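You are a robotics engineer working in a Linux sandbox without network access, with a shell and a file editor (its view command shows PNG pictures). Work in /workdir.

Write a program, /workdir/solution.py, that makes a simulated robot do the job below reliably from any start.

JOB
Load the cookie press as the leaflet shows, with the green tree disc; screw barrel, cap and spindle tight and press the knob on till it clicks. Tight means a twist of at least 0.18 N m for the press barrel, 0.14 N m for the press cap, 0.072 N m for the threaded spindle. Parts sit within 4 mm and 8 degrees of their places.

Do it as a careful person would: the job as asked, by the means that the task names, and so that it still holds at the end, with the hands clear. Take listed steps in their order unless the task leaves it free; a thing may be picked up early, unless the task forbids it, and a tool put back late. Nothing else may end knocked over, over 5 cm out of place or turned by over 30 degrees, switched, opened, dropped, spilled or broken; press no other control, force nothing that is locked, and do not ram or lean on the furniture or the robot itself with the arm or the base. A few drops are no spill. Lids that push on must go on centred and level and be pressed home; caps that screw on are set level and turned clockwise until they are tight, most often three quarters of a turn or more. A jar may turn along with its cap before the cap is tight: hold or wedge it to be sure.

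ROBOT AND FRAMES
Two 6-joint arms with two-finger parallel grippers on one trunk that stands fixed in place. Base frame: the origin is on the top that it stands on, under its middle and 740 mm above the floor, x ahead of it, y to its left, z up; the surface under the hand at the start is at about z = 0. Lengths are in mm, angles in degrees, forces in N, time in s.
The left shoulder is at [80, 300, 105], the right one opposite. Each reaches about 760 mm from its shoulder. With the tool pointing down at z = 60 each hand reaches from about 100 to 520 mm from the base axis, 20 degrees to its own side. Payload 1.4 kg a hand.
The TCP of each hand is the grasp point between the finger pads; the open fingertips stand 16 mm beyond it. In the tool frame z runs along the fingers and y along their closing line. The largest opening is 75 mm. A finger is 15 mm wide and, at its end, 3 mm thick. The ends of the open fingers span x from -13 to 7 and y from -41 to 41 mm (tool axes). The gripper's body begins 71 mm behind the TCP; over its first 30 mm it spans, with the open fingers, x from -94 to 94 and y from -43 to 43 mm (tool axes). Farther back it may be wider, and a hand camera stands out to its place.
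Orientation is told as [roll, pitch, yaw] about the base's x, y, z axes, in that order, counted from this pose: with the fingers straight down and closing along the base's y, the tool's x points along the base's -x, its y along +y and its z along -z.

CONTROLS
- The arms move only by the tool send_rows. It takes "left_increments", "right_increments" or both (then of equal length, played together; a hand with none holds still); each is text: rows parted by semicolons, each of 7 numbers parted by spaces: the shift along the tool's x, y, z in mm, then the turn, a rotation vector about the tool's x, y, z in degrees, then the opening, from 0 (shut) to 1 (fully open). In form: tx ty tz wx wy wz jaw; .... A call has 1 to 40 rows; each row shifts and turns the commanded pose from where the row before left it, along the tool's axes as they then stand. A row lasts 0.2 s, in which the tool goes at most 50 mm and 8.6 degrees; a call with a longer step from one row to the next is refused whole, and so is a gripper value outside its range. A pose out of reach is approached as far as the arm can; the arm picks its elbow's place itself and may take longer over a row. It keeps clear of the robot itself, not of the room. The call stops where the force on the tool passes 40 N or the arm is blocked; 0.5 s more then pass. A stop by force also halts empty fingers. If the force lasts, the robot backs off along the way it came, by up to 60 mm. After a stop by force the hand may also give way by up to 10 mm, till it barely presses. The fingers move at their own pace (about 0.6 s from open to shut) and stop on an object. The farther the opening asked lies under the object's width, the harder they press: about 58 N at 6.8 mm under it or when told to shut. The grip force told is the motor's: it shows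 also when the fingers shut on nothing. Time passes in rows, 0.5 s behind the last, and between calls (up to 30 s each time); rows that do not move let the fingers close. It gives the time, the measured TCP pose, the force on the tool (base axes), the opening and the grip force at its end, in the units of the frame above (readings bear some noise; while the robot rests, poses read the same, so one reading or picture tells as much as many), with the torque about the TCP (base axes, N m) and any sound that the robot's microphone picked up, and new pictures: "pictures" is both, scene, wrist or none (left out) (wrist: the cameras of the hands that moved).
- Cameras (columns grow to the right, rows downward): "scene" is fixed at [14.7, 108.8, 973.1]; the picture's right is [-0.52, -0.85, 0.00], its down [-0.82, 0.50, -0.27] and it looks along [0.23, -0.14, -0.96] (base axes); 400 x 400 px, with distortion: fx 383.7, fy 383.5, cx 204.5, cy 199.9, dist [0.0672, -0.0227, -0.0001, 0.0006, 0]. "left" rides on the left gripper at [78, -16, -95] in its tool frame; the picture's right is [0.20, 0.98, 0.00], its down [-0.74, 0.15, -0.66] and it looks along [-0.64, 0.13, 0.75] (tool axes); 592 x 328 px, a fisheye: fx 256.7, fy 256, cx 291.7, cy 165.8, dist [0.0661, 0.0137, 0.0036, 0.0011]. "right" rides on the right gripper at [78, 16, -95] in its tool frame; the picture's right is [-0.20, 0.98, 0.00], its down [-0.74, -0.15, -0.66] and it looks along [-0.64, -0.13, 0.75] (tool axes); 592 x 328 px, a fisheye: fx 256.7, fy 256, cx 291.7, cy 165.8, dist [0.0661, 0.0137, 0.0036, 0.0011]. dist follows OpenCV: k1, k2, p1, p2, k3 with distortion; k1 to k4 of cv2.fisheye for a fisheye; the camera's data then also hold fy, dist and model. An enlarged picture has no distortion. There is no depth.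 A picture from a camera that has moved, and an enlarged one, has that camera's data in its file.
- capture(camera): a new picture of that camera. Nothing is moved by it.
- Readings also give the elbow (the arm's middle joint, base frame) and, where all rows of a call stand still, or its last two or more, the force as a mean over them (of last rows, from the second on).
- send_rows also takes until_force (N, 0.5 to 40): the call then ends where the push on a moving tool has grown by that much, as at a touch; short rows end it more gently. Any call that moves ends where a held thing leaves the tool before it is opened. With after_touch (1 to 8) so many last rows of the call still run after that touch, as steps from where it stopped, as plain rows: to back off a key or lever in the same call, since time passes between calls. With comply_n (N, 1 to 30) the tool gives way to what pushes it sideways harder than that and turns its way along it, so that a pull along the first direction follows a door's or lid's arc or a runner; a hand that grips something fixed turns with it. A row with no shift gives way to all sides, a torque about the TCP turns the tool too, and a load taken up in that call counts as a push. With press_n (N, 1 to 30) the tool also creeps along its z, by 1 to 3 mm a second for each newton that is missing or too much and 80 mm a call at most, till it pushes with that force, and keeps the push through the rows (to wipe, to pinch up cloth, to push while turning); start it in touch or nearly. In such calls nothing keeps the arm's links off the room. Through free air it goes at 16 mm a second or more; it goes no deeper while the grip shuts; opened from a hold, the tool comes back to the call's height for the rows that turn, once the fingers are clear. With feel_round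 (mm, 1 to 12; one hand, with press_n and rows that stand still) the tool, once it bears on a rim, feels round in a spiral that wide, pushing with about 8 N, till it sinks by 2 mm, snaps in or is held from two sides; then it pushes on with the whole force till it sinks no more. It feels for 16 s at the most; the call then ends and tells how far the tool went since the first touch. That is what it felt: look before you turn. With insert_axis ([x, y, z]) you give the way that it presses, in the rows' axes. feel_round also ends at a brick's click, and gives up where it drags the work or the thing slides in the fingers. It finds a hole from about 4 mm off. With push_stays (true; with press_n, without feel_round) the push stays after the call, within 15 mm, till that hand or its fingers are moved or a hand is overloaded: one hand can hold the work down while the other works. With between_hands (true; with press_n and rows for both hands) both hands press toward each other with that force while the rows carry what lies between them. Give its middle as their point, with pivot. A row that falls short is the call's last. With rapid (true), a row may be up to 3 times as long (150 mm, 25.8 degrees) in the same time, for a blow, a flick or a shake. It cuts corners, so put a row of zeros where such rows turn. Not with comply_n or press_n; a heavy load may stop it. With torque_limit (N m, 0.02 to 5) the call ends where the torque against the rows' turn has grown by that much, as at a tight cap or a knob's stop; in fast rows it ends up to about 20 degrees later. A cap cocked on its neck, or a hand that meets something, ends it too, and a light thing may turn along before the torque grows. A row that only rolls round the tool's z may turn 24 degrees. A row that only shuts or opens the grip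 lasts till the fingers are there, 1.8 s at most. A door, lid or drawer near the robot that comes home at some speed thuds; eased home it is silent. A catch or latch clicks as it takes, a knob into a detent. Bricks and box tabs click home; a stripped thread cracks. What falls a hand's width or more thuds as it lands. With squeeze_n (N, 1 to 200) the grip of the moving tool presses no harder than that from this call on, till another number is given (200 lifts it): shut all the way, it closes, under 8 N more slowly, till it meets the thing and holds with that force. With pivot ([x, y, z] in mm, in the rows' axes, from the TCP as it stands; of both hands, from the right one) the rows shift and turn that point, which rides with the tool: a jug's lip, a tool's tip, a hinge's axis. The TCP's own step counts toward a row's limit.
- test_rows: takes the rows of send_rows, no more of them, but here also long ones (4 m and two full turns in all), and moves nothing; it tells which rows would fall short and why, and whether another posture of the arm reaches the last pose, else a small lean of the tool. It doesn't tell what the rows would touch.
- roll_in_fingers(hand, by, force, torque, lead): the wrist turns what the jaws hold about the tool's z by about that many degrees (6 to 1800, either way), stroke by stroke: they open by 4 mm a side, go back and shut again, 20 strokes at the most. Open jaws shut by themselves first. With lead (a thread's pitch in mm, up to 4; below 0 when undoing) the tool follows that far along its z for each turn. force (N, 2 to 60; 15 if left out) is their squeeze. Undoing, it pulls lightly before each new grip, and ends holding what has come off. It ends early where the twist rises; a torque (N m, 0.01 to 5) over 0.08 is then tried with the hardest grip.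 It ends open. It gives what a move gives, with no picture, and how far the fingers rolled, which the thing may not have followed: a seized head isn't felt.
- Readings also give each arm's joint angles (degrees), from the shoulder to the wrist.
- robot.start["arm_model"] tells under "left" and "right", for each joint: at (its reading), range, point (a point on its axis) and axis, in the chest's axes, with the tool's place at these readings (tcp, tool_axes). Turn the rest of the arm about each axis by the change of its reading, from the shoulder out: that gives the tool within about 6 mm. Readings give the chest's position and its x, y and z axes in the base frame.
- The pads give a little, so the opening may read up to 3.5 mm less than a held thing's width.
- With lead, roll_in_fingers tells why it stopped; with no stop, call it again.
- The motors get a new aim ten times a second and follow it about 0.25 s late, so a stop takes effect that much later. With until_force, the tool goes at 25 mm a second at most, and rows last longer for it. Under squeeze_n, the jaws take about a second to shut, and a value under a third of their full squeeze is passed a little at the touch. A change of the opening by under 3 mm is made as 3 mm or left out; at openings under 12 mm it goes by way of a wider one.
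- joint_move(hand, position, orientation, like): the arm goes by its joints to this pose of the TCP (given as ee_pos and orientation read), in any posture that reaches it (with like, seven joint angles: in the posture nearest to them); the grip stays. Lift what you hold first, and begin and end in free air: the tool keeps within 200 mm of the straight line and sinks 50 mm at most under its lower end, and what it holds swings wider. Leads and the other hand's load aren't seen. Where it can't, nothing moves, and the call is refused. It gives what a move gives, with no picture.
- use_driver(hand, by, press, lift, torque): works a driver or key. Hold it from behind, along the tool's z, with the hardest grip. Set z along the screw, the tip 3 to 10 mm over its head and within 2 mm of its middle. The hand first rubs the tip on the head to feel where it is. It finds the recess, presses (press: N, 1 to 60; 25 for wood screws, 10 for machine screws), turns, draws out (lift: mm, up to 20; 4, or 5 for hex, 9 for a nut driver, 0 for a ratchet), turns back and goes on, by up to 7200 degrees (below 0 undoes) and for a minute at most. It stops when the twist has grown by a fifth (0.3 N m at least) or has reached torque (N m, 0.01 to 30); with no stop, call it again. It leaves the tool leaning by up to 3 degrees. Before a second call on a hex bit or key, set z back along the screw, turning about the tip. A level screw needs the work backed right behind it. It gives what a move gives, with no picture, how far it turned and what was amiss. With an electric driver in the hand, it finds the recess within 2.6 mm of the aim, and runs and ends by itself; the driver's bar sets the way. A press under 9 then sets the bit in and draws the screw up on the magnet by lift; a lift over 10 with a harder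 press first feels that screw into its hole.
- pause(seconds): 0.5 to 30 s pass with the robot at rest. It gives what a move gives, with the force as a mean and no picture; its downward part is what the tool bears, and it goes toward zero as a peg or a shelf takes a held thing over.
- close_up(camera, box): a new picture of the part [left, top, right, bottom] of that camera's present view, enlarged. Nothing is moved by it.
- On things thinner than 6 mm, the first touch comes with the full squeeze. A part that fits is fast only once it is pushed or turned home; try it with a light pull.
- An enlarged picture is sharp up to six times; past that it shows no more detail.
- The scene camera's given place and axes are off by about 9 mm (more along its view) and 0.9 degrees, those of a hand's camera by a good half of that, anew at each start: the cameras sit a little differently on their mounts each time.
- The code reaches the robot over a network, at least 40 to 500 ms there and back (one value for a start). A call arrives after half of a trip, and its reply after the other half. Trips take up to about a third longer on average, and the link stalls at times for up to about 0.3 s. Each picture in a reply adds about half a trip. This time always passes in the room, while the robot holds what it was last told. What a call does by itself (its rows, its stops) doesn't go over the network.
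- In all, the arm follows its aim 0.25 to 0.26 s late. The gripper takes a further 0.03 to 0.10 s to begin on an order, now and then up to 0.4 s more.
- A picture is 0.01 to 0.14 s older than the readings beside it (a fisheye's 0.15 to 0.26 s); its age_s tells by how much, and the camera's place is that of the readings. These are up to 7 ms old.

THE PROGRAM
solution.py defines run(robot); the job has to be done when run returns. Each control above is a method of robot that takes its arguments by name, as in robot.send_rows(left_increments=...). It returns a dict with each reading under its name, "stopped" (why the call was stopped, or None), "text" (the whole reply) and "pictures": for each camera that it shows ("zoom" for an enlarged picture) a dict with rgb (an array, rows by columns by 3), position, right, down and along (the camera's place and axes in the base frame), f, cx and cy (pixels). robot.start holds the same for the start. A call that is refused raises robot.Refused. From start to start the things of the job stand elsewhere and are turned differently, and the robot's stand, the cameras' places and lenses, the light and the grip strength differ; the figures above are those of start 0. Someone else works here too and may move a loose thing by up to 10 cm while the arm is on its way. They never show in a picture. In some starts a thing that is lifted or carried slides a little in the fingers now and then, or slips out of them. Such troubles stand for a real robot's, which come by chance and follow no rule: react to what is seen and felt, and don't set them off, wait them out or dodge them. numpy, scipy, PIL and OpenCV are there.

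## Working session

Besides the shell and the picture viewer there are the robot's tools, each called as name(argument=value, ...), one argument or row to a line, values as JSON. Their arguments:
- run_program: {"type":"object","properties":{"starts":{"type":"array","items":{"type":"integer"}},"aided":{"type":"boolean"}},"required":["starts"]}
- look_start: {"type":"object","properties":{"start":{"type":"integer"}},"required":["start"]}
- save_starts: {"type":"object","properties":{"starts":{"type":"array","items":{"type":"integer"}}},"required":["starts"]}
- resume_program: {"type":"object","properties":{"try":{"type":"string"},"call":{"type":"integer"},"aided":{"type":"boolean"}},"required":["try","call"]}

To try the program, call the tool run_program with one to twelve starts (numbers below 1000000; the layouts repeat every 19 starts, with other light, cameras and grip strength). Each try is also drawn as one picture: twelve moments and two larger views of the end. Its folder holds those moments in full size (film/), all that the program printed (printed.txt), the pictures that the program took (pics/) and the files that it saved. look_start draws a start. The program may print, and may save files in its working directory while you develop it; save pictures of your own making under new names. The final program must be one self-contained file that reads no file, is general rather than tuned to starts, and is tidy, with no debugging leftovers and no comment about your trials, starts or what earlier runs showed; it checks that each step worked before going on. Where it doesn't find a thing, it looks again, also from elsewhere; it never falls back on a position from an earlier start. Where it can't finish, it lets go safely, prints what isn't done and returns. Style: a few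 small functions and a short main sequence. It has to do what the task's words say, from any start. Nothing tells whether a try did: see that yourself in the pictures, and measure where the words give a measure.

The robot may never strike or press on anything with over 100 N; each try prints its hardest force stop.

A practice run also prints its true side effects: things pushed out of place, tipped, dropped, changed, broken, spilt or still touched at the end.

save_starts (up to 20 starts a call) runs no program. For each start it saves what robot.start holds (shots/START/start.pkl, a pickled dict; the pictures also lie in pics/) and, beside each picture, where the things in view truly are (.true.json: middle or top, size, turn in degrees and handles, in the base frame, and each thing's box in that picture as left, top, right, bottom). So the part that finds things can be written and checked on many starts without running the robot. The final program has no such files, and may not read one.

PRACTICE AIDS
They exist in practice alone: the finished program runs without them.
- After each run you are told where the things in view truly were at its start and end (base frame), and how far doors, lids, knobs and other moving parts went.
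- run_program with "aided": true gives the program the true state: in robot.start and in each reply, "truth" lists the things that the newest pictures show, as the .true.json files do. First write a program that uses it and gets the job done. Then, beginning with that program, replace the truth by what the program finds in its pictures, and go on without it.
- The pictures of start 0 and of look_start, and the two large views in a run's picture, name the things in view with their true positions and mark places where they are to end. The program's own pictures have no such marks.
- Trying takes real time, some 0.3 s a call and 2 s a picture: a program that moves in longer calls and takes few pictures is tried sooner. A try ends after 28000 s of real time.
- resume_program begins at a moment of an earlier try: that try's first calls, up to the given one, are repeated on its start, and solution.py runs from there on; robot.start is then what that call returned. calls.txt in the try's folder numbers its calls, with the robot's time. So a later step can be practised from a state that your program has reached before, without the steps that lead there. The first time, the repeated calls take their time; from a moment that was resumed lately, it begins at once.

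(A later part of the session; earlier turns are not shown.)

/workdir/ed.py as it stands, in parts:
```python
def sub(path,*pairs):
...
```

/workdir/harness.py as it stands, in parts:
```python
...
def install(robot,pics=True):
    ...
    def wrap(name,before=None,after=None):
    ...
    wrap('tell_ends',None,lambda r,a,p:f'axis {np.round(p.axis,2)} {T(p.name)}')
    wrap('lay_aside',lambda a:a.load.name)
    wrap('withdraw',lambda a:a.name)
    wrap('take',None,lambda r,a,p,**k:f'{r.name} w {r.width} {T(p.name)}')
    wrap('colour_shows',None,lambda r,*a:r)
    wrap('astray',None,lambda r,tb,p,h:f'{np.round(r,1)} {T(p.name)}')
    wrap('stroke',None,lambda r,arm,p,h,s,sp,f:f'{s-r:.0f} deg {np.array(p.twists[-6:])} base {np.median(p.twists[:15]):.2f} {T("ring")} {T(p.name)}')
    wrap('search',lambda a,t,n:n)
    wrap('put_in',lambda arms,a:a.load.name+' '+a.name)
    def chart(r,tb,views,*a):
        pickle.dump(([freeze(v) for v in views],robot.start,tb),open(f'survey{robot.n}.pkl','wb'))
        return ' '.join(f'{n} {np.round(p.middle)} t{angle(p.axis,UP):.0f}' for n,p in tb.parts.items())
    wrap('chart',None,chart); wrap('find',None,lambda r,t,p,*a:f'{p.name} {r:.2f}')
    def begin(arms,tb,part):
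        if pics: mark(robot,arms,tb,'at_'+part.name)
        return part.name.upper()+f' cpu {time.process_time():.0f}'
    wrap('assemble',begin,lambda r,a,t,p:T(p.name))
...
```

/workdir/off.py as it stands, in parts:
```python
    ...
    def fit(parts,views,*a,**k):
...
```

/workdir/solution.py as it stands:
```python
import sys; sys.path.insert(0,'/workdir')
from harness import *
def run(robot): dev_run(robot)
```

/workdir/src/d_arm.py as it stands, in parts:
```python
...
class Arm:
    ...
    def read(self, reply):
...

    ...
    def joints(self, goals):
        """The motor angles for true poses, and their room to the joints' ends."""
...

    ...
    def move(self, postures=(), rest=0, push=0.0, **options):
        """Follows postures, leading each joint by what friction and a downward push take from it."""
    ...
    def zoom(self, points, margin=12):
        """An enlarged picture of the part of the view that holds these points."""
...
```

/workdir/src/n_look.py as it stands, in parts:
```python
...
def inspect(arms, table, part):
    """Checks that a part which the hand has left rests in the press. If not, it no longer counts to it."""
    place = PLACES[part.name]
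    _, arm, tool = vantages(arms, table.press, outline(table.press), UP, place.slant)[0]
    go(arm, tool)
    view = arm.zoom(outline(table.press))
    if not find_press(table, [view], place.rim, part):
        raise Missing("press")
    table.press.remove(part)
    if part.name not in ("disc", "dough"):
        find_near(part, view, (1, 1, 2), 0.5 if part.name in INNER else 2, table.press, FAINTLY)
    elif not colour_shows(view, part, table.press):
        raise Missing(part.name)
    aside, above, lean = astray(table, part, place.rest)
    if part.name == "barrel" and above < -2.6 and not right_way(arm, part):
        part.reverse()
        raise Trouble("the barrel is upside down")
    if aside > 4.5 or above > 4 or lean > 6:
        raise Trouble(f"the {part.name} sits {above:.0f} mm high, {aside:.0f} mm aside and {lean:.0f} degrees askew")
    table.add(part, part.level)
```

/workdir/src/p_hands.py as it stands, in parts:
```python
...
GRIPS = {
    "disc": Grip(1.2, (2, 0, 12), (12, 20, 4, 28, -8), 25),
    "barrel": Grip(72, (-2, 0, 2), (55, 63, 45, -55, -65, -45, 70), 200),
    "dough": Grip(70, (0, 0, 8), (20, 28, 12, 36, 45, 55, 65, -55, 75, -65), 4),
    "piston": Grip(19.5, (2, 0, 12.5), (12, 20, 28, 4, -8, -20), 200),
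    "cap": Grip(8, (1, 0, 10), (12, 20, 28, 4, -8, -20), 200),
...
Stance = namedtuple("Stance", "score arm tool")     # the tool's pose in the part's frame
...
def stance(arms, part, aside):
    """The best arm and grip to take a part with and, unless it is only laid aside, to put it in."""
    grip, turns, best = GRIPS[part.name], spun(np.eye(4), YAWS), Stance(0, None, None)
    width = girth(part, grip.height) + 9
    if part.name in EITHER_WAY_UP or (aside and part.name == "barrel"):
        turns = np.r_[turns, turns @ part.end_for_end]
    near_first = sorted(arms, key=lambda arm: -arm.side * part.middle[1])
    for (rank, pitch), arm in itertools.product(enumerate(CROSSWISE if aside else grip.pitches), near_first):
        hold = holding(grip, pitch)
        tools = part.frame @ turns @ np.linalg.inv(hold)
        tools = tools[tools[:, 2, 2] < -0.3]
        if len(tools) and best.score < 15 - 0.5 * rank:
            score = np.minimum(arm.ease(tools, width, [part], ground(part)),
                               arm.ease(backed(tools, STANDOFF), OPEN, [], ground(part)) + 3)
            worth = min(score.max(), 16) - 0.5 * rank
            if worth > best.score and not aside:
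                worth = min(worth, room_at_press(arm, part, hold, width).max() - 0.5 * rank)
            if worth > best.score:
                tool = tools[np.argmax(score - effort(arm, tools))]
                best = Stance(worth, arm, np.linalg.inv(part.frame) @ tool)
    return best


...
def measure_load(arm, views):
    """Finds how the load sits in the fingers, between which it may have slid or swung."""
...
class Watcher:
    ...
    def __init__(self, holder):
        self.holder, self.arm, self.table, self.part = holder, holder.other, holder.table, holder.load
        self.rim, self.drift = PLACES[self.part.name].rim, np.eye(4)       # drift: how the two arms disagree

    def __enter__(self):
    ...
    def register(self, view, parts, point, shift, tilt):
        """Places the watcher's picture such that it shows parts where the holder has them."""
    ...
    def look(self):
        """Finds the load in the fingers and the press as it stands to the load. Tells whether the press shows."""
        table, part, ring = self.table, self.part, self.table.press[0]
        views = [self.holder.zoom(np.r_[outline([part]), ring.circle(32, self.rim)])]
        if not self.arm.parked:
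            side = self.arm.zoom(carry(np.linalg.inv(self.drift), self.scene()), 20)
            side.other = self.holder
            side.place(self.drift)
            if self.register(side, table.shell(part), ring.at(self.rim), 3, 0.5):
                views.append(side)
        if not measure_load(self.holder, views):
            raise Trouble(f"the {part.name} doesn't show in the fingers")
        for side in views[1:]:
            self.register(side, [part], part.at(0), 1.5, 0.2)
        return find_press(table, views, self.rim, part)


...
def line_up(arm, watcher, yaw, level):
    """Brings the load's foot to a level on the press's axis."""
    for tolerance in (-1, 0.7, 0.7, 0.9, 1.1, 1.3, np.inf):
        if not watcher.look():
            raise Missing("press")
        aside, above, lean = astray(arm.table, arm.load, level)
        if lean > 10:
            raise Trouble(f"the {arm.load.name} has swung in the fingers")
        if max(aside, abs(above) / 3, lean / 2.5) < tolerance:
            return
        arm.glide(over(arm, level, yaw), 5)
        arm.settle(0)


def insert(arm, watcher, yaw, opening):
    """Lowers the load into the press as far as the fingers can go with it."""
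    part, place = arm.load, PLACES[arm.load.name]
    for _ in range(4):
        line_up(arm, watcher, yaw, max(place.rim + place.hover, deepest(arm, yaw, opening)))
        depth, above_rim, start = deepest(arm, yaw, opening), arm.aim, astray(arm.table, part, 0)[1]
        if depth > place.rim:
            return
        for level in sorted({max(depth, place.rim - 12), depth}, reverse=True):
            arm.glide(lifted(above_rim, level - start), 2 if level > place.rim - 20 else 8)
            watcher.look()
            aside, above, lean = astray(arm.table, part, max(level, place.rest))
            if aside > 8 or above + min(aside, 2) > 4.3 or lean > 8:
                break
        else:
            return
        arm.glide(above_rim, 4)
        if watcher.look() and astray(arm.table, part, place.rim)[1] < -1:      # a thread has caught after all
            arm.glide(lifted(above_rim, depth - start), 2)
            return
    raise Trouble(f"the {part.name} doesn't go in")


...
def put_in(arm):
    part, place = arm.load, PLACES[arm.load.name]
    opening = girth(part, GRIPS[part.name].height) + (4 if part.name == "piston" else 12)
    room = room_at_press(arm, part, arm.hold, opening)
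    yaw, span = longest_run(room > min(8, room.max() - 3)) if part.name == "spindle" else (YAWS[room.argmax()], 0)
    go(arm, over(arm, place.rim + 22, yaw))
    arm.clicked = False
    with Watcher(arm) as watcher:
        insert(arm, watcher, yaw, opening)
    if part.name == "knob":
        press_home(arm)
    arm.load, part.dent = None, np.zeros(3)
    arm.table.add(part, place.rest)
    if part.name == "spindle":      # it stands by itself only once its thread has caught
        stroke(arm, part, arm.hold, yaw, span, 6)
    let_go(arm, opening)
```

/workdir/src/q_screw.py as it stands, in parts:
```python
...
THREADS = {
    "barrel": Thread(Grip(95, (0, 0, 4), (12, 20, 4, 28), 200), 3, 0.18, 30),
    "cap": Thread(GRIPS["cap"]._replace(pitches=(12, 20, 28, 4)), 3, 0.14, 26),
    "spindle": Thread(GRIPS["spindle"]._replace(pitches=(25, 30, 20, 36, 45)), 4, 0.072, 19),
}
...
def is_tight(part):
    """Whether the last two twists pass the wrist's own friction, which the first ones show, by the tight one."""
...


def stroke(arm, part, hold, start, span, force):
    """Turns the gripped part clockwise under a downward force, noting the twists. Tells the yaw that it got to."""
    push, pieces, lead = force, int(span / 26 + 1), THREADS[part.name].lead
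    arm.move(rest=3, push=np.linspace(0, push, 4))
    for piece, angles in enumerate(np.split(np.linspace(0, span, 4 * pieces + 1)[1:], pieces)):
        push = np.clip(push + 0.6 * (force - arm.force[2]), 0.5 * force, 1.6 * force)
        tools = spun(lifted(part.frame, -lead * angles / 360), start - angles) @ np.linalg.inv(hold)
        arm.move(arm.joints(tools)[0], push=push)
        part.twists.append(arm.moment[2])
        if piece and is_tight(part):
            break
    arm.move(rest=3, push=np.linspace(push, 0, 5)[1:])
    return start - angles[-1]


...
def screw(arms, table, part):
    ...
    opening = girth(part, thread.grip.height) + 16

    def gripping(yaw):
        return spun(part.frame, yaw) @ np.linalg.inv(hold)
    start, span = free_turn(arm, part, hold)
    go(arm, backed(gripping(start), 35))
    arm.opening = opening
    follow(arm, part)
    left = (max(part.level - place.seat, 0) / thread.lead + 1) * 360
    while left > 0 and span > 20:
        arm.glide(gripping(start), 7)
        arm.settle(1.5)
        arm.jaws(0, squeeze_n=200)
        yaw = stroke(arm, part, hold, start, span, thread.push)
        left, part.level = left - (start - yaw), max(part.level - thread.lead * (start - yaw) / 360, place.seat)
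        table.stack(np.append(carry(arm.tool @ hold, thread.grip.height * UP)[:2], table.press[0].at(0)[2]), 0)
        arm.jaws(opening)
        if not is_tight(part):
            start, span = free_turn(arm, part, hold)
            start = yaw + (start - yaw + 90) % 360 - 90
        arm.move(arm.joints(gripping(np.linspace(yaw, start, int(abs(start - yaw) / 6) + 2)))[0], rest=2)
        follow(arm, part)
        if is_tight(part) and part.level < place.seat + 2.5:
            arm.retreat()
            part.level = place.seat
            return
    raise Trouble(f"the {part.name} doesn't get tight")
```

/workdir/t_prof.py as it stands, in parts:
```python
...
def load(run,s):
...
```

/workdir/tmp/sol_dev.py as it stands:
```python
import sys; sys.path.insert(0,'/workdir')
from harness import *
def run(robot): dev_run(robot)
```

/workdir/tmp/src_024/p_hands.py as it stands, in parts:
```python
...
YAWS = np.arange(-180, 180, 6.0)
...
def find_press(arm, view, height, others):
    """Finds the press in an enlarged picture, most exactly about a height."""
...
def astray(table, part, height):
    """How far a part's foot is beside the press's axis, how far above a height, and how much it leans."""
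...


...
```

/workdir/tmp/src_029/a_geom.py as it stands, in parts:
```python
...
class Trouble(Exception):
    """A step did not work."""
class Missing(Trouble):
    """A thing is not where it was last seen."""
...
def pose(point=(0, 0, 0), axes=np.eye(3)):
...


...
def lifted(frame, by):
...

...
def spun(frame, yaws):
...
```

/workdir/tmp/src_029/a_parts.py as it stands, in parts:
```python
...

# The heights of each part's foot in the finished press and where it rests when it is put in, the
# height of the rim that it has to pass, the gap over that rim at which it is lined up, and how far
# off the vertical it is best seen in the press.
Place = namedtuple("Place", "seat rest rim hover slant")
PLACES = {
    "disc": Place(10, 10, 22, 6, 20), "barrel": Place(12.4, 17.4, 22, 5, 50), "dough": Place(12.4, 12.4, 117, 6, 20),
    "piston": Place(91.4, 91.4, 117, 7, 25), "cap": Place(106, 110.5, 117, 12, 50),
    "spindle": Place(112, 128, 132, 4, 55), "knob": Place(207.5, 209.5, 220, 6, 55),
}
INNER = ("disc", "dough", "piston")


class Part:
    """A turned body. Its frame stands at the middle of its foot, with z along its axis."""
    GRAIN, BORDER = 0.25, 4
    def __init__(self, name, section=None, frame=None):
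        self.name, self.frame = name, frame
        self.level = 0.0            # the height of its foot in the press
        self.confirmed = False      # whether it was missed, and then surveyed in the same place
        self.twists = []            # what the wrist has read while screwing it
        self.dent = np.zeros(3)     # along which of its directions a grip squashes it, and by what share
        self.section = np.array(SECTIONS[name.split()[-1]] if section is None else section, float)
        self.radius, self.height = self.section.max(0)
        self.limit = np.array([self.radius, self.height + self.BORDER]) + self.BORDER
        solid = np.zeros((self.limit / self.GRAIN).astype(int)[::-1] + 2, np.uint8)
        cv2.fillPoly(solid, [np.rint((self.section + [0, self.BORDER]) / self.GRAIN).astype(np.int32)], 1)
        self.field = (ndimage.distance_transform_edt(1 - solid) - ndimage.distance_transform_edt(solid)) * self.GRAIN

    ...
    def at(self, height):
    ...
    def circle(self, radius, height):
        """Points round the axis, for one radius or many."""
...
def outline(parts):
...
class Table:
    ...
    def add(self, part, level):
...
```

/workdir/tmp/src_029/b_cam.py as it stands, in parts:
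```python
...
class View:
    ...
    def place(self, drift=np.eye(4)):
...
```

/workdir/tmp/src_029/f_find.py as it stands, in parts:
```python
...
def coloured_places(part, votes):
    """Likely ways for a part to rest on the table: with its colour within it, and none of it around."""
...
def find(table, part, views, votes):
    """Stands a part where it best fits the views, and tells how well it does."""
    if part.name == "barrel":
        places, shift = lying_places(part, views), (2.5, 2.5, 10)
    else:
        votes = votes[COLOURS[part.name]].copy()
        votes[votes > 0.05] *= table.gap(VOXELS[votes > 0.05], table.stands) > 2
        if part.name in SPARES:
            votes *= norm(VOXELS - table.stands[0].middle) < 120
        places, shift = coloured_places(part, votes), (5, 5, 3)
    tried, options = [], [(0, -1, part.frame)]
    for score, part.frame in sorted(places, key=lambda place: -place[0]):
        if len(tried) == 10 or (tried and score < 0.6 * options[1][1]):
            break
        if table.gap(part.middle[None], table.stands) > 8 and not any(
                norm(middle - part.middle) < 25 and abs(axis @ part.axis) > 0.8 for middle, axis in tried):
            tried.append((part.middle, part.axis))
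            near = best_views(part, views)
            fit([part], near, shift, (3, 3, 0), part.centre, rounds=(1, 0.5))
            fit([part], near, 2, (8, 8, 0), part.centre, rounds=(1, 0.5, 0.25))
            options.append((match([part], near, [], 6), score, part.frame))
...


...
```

```bash
cd /workdir; python - <<'E'
from ed import sub
sub('a_parts.py',
'''# The heights of each part's foot in the finished press and where it rests when it is put in, the
# height of the rim that it has to pass, the gap over that rim at which it is lined up, and how far
# off the vertical it is best seen in the press.
Place = namedtuple("Place", "seat rest rim hover slant")
PLACES = {
    "disc": Place(10, 10, 22, 6, 20), "barrel": Place(12.4, 17.4, 22, 5, 50), "dough": Place(12.4, 12.4, 117, 6, 20),
    "piston": Place(91.4, 91.4, 117, 7, 25), "cap": Place(106, 110.5, 117, 12, 50),
    "spindle": Place(112, 128, 132, 4, 55), "knob": Place(207.5, 209.5, 220, 6, 55),
}
''','''# The heights of each part's foot in the finished press and where it rests when it is put in, the
# height of the rim that it has to pass, the gap over that rim at which it is lined up, how far aside
# and above it may seem to be once it is past the rim, and how far off the vertical it is best seen.
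Place = namedtuple("Place", "seat rest rim hover aside above slant")
PLACES = {
    "disc": Place(10, 10, 22, 6, 4, 3, 20),
    "barrel": Place(12.4, 17.4, 22, 5, 2.2, 0.8, 50),
    "dough": Place(12.4, 12.4, 117, 6, 8, 7, 20),
    "piston": Place(91.4, 91.4, 117, 7, 6, 6, 25),
    "cap": Place(106, 110.5, 117, 12, 3, 3, 50),
    "spindle": Place(112, 128, 132, 4, 2, 2.2, 55),
    "knob": Place(207.5, 209.5, 220, 6, 2.5, 4, 55),
}
''',
'''        self.twists = []            # what the wrist has read while screwing it
''','''        self.twists = []            # what the wrist has read while screwing it
        self.turned = 0.0           # how far it has been screwed
''')
sub('p_hands.py',
'''        """Finds the load in the fingers and the press as it stands to the load. Tells whether the press shows."""
        table, part, ring = self.table, self.part, self.table.press[0]
        views = [self.holder.zoom(np.r_[outline([part]), ring.circle(32, self.rim)])]
        if not self.arm.parked:
''','''        """Finds the load in the fingers and the press as it stands to the load. Tells whether each shows."""
        table, part, ring = self.table, self.part, self.table.press[0]
        views = [self.holder.zoom(np.r_[outline([part]), ring.circle(32, self.rim)])]
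        if not self.looked:
            self.looked = find_press(table, views, self.rim, part)
        if not self.arm.parked:
''',
'''        if not measure_load(self.holder, views):
            raise Trouble(f"the {part.name} doesn't show in the fingers")
        for side in views[1:]:
            self.register(side, [part], part.at(0), 1.5, 0.2)
        return find_press(table, views, self.rim, part)
''','''        held = measure_load(self.holder, views)
        if held and views[1:]:
            self.register(views[1], [part], part.at(0), 1.5, 0.2)
        self.steady = find_press(table, views, self.rim, part)
        return held, self.steady
''',
'''        if not self.looked:
            self.looked = find_press(table, views, self.rim, part)
''','''        if not self.steady:
            find_press(table, views, self.rim, part)
''',
'''        self.rim, self.drift = PLACES[self.part.name].rim, np.eye(4)       # drift: how the two arms disagree
''','''        self.rim = PLACES[self.part.name].rim
        self.drift = np.eye(4)      # how the two arms disagree
        self.steady = False         # whether the last look showed the press
''',
'''    for tolerance in (-1, 0.7, 0.7, 0.9, 1.1, 1.3, np.inf):
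        if not watcher.look():
            raise Missing("press")
''','''    for tolerance in (-1, 0.7, 0.7, 0.9, 1.1, 1.3, np.inf):
        held, steady = watcher.look()
        if not (held and steady):
            held, steady = watcher.look()
        if not steady:
            raise Missing("press")
        if not held:
            raise Trouble(f"the {arm.load.name} doesn't show in the fingers")
''',
"            if aside > 8 or above + min(aside, 2) > 4.3 or lean > 8:","            if aside > place.aside or above > place.above or lean > 10:",
"        if watcher.look() and astray(","        if all(watcher.look()) and astray(",
"    grip, turns, best = GRIPS[part.name], spun(np.eye(4), YAWS), Stance(0, None, None)\n",
"    grip, turns = GRIPS[part.name], spun(np.eye(4), YAWS)\n    best = Stance(-min(arms[0].table.failures, 6), None, None)\n",
"    arm.load, part.dent = None, np.zeros(3)\n    arm.table.add(part, place.rest)","    arm.load, part.dent, part.turned = None, np.zeros(3), 0.0\n    arm.table.add(part, place.rest)")
sub('q_screw.py',
'''    push, pieces, lead = force, int(span / 26 + 1), THREADS[part.name].lead
    arm.move(rest=3, push=np.linspace(0, push, 4))
    for piece, angles in enumerate(np.split(np.linspace(0, span, 4 * pieces + 1)[1:], pieces)):
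        push = np.clip(push + 0.6 * (force - arm.force[2]), 0.5 * force, 1.6 * force)
        tools = spun(lifted(part.frame, -lead * angles / 360), start - angles) @ np.linalg.inv(hold)
        arm.move(arm.joints(tools)[0], push=push)
        part.twists.append(arm.moment[2])
        if piece and is_tight(part):
            break
    arm.move(rest=3, push=np.linspace(push, 0, 5)[1:])
    return start - angles[-1]
''','''    pieces, lead, sink = int(span / 26 + 1), THREADS[part.name].lead, 0

    def postures(angles, sink):
        frames = spun(lifted(part.frame, -lead * angles / 360 - sink), start - angles)
        return arm.joints(frames @ np.linalg.inv(hold))[0]
    arm.move(rest=3, push=np.linspace(0, force, 4))
    for piece, angles in enumerate(np.split(np.linspace(0, span, 4 * pieces + 1)[1:], pieces)):
        sink = np.clip(sink + 0.3 * (force - arm.force[2]), -3, 8)
        arm.move(postures(angles, sink), push=force)
        part.twists.append(arm.moment[2])
        if piece and is_tight(part):
            break
    arm.move(postures(angles[-1:], 0), rest=3, push=np.linspace(force, 0, 5)[1:])
    part.turned += angles[-1]
    return start - angles[-1]
''',
'''    left = (max(part.level - place.seat, 0) / thread.lead + 1) * 360
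    while left > 0 and span > 20:
''','''    full = (place.rest - place.seat) / thread.lead * 360
    limit = max(full, part.turned) + 360
    while part.turned < limit and span > 20:
''',
'''        left, part.level = left - (start - yaw), max(part.level - thread.lead * (start - yaw) / 360, place.seat)
''','''        part.level = max(part.level - thread.lead * (start - yaw) / 360, place.seat)
''',
"        if is_tight(part) and part.level < place.seat + 2.5:","        if is_tight(part) and (part.level < place.seat + 1.5 or part.turned > 0.8 * full):",
"(25, 30, 20, 36, 45)), 4, 0.072, 19)","(25, 30, 20, 36, 45)), 4, 0.072, 22)")
sub('f_find.py',
'''        places, shift = coloured_places(part, votes), (5, 5, 3)
''','''        places, shift = coloured_places(part, votes), (5, 5, 3)
    if part in table.press:
        places, shift = ((score, pose([*frame[:2, 3], table.top])) for score, frame in places), (5, 5, 0.5)
''',
"fit([part], near, 2, (8, 8, 0), part.centre","fit([part], near, np.minimum(shift, 2), (8, 8, 0), part.centre")
s=open('/workdir/harness.py').read().replace("wrap('put_in',lambda arms,a:","wrap('put_in',lambda a:"); open('/workdir/harness.py','w').write(s)
E
grep -n "def find" -A 28 src/f_find.py | head -34
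```

```text
124:def find(table, part, views, votes):
125-    """Stands a part where it best fits the views, and tells how well it does."""
126-    if part.name == "barrel":
127-        places, shift = lying_places(part, views), (2.5, 2.5, 10)
128-    else:
129-        votes = votes[COLOURS[part.name]].copy()
130-        votes[votes > 0.05] *= table.gap(VOXELS[votes > 0.05], table.stands) > 2
131-        if part.name in SPARES:
132-            votes *= norm(VOXELS - table.stands[0].middle) < 120
133-        places, shift = coloured_places(part, votes), (5, 5, 3)
134-    if part in table.press:
135-        places, shift = ((score, pose([*frame[:2, 3], table.top])) for score, frame in places), (5, 5, 0.5)
136-    tried, options = [], [(0, -1, part.frame)]
137-    for score, part.frame in sorted(places, key=lambda place: -place[0]):
138-        if len(tried) == 10 or (tried and score < 0.6 * options[1][1]):
139-            break
140-        if table.gap(part.middle[None], table.stands) > 8 and not any(
141-                norm(middle - part.middle) < 25 and abs(axis @ part.axis) > 0.8 for middle, axis in tried):
142-            tried.append((part.middle, part.axis))
143-            near = best_views(part, views)
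144-            fit([part], near, shift, (3, 3, 0), part.centre, rounds=(1, 0.5))
145-            fit([part], near, np.minimum(shift, 2), (8, 8, 0), part.centre, rounds=(1, 0.5, 0.25))
146-            options.append((match([part], near, [], 6), score, part.frame))
147-    merit, _, part.frame = max(options, key=lambda option: option[0] * option[1])
148-    return merit
149-
150-
151:def find_leaflet(views):
152-    """The box round the leaflet, from the features that lie in its leaning plane."""
153-    points = []
154-    for i, j, a, b in matched_rays(views):
155-        a, b, base = a @ views[i].frame[:3, :3].T, b @ views[j].frame[:3, :3].T, views[j].eye - views[i].eye
156-        square = np.cross(a, b)
157-        good = (np.abs(unit(square) @ base) < 2) & (norm(square) > 0.15)
```

```bash
cd /workdir; python - <<'E'
from ed import sub
sub('n_look.py',
'''    if not find_press(table, [view], place.rim, part):
        raise Missing("press")
    table.press.remove(part)
''','''    if not find_press(table, [view], place.rim, part) and not table.press[0].confirmed:
        raise Missing("press")
    table.press[0].confirmed = False
    table.press.remove(part)
''')
E
sh build.sh; export OMP_NUM_THREADS=1; (for n in 0 2 4 6 8 10 12 14 16 18; do python dry.py $n 1 2>&1 | tail -3; done > tmp/d0.txt &  for n in 1 3 5 7 9 11 13 15 17; do python dry.py $n 1 2>&1 | tail -3; done > tmp/d1.txt; wait); cat tmp/d0.txt tmp/d1.txt | cut -c1-260
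```

```text
The press is loaded, tight and has its knob on.
0 551 calls 1001 s cpu 42 views 16 l16.0/12 l2.7/70 l5.0/80A l14.0/-65 l15.5/28 r16.0/12 r16.0/12 r16.0/30 r9.2/-45 | l12:138 r12:150 l36:78 | r r253/51/25/26 r290/64/17/29 l322/66/20/13 l325/66/19/13 l299/65/23/48 l237/82/21/42
The press is loaded, tight and has its knob on.
2 534 calls 989 s cpu 34 views 16 l16.0/12 n0/- r14.8/100A r13.1/-65 l15.5/28 r16.0/12 r16.0/12 r16.0/30 r15.0/35 | r12:150 r12:150 r30:90 | r265/77/19/49 l248/59/26/31 r290/64/22/2 l322/66/26/0 l275/66/24/12 l296/66/26/42 l278/68/19/12
The press is loaded, tight and has its knob on.
4 526 calls 960 s cpu 34 views 16 l16.0/12 l14.5/-55 l14.5/-55 l15.5/28 r15.4/20 r15.5/20 r16.0/30 r14.3/35 | r12:150 r12:150 r30:78 | r265/68/17/12 r249/55/26/46 r290/64/21/7 l273/66/26/1 l275/66/26/1 l294/65/26/35 l234/78/19/13
The press is loaded, tight and has its knob on.
6 526 calls 956 s cpu 31 views 16 l16.0/12 l16.0/55 l16.0/55 l13.0/65 l13.0/65 r14.9/28 r16.0/12 r16.0/30 r14.2/35 | r12:150 r12:150 r30:84 | r264/78/24/39 r301/56/25/6 r245/65/18/6 l322/65/26/6 l275/66/26/7 l299/65/26/36 l277/67/20/7
The press is loaded, tight and has its knob on.
8 521 calls 951 s cpu 32 views 16 l16.0/12 l2.8/70 l15.5/100A l14.0/-65 l15.5/28 r16.0/12 r15.9/12 r16.0/30 r14.6/28 | l12:150 r12:150 r30:90 | r264/78/26/56 r250/58/21/25 r290/64/25/12 l322/66/25/6 l325/65/24/6 l299/65/24/42 l277/68/20/18
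The press is loaded, tight and has its knob on.
10 528 calls 974 s cpu 30 views 16 l16.0/12 r15.5/63 r15.5/63 l15.5/28 r16.0/12 r15.5/12 r16.0/30 r4.7/22 | r12:150 r12:150 r30:84 | r264/77/20/50 l298/56/26/0 r290/64/16/0 l272/66/22/6 l275/66/26/6 l294/65/26/48 l277/68/19/12
The press is loaded, tight and has its knob on.
12 515 calls 938 s cpu 31 views 16 l16.0/12 r9.3/70 r9.3/70 l15.5/28 r16.0/12 r16.0/12 r16.0/30 r14.4/35 | r12:150 r12:150 r30:84 | r264/80/14/76 l254/55/21/6 r295/64/21/12 l272/67/26/1 l275/67/26/1 l249/66/21/43 l232/79/26/7
The press is loaded, tight and has its knob on.
14 514 calls 937 s cpu 30 views 16 l16.0/12 r12.2/-55 r12.2/-55 l16.0/20 l16.0/12 r16.0/12 r16.0/30 r15.2/28 | r12:150 r12:138 r30:84 | r264/69/26/25 l253/59/26/31 r295/64/26/6 r322/66/26/6 l280/75/20/18 l253/74/26/36 l282/76/24/18
The press is loaded, tight and has its knob on.
16 516 calls 931 s cpu 29 views 16 l16.0/12 l12.2/-65 l12.2/-65 l15.5/28 r15.5/20 r15.5/20 r15.7/30 r15.0/35 | l12:138 r12:120 l36:96 | r264/69/24/5 r251/55/26/48 r249/74/26/1 l273/67/26/1 l275/67/26/1 l299/65/26/19 l234/79/23/1
The press is loaded, tight and has its knob on.
18 508 calls 963 s cpu 32 views 16 l16.0/12 r14.5/-55 r14.5/-55 l15.5/28 r14.9/12 r15.5/12 r15.9/30 r11.1/28 | r12:150 r12:150 l36:90 | r264/78/13/74 l248/59/23/25 r244/74/17/24 l322/65/26/12 l275/66/26/11 l296/66/24/36 l278/68/19/17
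The press is loaded, tight and has its knob on.
1 566 calls 1020 s cpu 38 views 16 l15.7/12 r14.5/-55 r14.5/-55 r15.5/28 r16.0/12 r16.0/12 r15.7/30 r9.4/35 | r12:150 r12:150 r36:78 | r264/69/8/43 l250/59/21/4 l296/63/21/7 l273/66/24/8 l275/66/23/8 l249/65/16/10 l277/67/18/2
The press is loaded, tight and has its knob on.
3 515 calls 936 s cpu 30 views 16 l16.0/12 l14.5/63 l14.5/63 l12.5/125 l12.5/125 r15.9/12 r15.5/12 r16.0/30 r14.4/35 | r12:150 r12:150 r30:84 | r264/78/23/39 r301/56/26/6 r245/65/26/42 l273/66/24/6 l275/66/26/6 l299/65/26/36 l277/68/20/6
The press is loaded, tight and has its knob on.
5 526 calls 941 s cpu 35 views 16 l15.9/12 n0/- l14.0/95A l12.6/63 l15.5/28 r16.0/12 r16.0/12 r16.0/30 r16.0/28 | l12:150 r12:150 r30:96 | r264/78/21/34 r248/56/22/18 r290/65/26/13 l278/76/26/20 l280/76/26/20 l246/67/21/73 l285/78/21/20
The press is loaded, tight and has its knob on.
7 565 calls 1040 s cpu 34 views 16 l16.0/12 n0/- l15.5/100A l14.0/-65 l15.5/28 r14.5/20 r16.0/12 r16.0/30 r14.4/35 | r12:150 r12:150 r30:78 | r265/68/11/55 r199/62/21/41 r248/73/20/32 l273/66/26/5 l275/66/26/5 l249/65/20/41 l233/78/25/6
The press is loaded, tight and has its knob on.
9 543 calls 980 s cpu 33 views 16 l16.0/12 l3.1/-65 l16.0/-100A l3.2/-65 l16.0/20 r15.5/20 r16.0/12 r16.0/30 l14.4/28 | l12:150 r12:138 r30:78 | r264/78/23/58 r247/58/26/23 r294/74/26/20 l278/76/26/25 l280/76/26/37 l251/76/26/49 r243/89/26/33
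The press is loaded, tight and has its knob on.
11 503 calls 909 s cpu 28 views 16 l16.0/12 l13.3/-55 l13.3/-55 l15.5/28 r16.0/12 r16.0/12 r16.0/30 r15.7/28 | l12:150 r12:150 r30:96 | r265/68/24/12 r249/54/19/29 r290/64/26/12 l278/76/26/13 l275/66/26/18 l251/76/26/37 l284/77/24/13
The press is loaded, tight and has its knob on.
13 505 calls 924 s cpu 30 views 16 l16.0/12 r8.6/70 r8.6/70 l15.5/28 r15.5/20 r16.0/12 r16.0/30 l13.5/35 | r12:150 r12:150 r30:90 | r264/69/23/13 l251/55/26/30 r290/65/26/6 l272/67/26/0 l275/66/26/0 l299/65/19/31 r240/88/26/3
The press is loaded, tight and has its knob on.
15 516 calls 960 s cpu 29 views 16 l16.0/12 l10.4/-65 l10.4/-65 l15.5/28 r16.0/12 r16.0/12 r16.0/30 r10.8/28 | l12:150 r12:150 l30:84 | r265/68/17/54 r200/62/21/31 r249/74/26/18 l322/66/26/7 l275/66/26/18 l299/65/26/48 l283/77/25/13
The press is loaded, tight and has its knob on.
17 554 calls 996 s cpu 35 views 16 l16.0/12 n0/- l16.0/-100A l13.0/70 l15.5/28 r15.5/20 r16.0/12 r16.0/30 l15.0/35 | l12:150 r12:138 r30:78 | r264/78/22/57 r249/55/21/11 r290/65/26/24 l278/76/24/25 l280/76/24/37 l246/67/19/48 r242/88/24/20
```

```bash
cd /workdir; cp tmp/sol_dev.py solution.py; rm -rf tmp/src_033; cp -r src tmp/src_033; rm -rf runs/00[0-5]_*/pics runs/01*/pics runs/02[0-7]*/pics
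```

```text
(no output)
```

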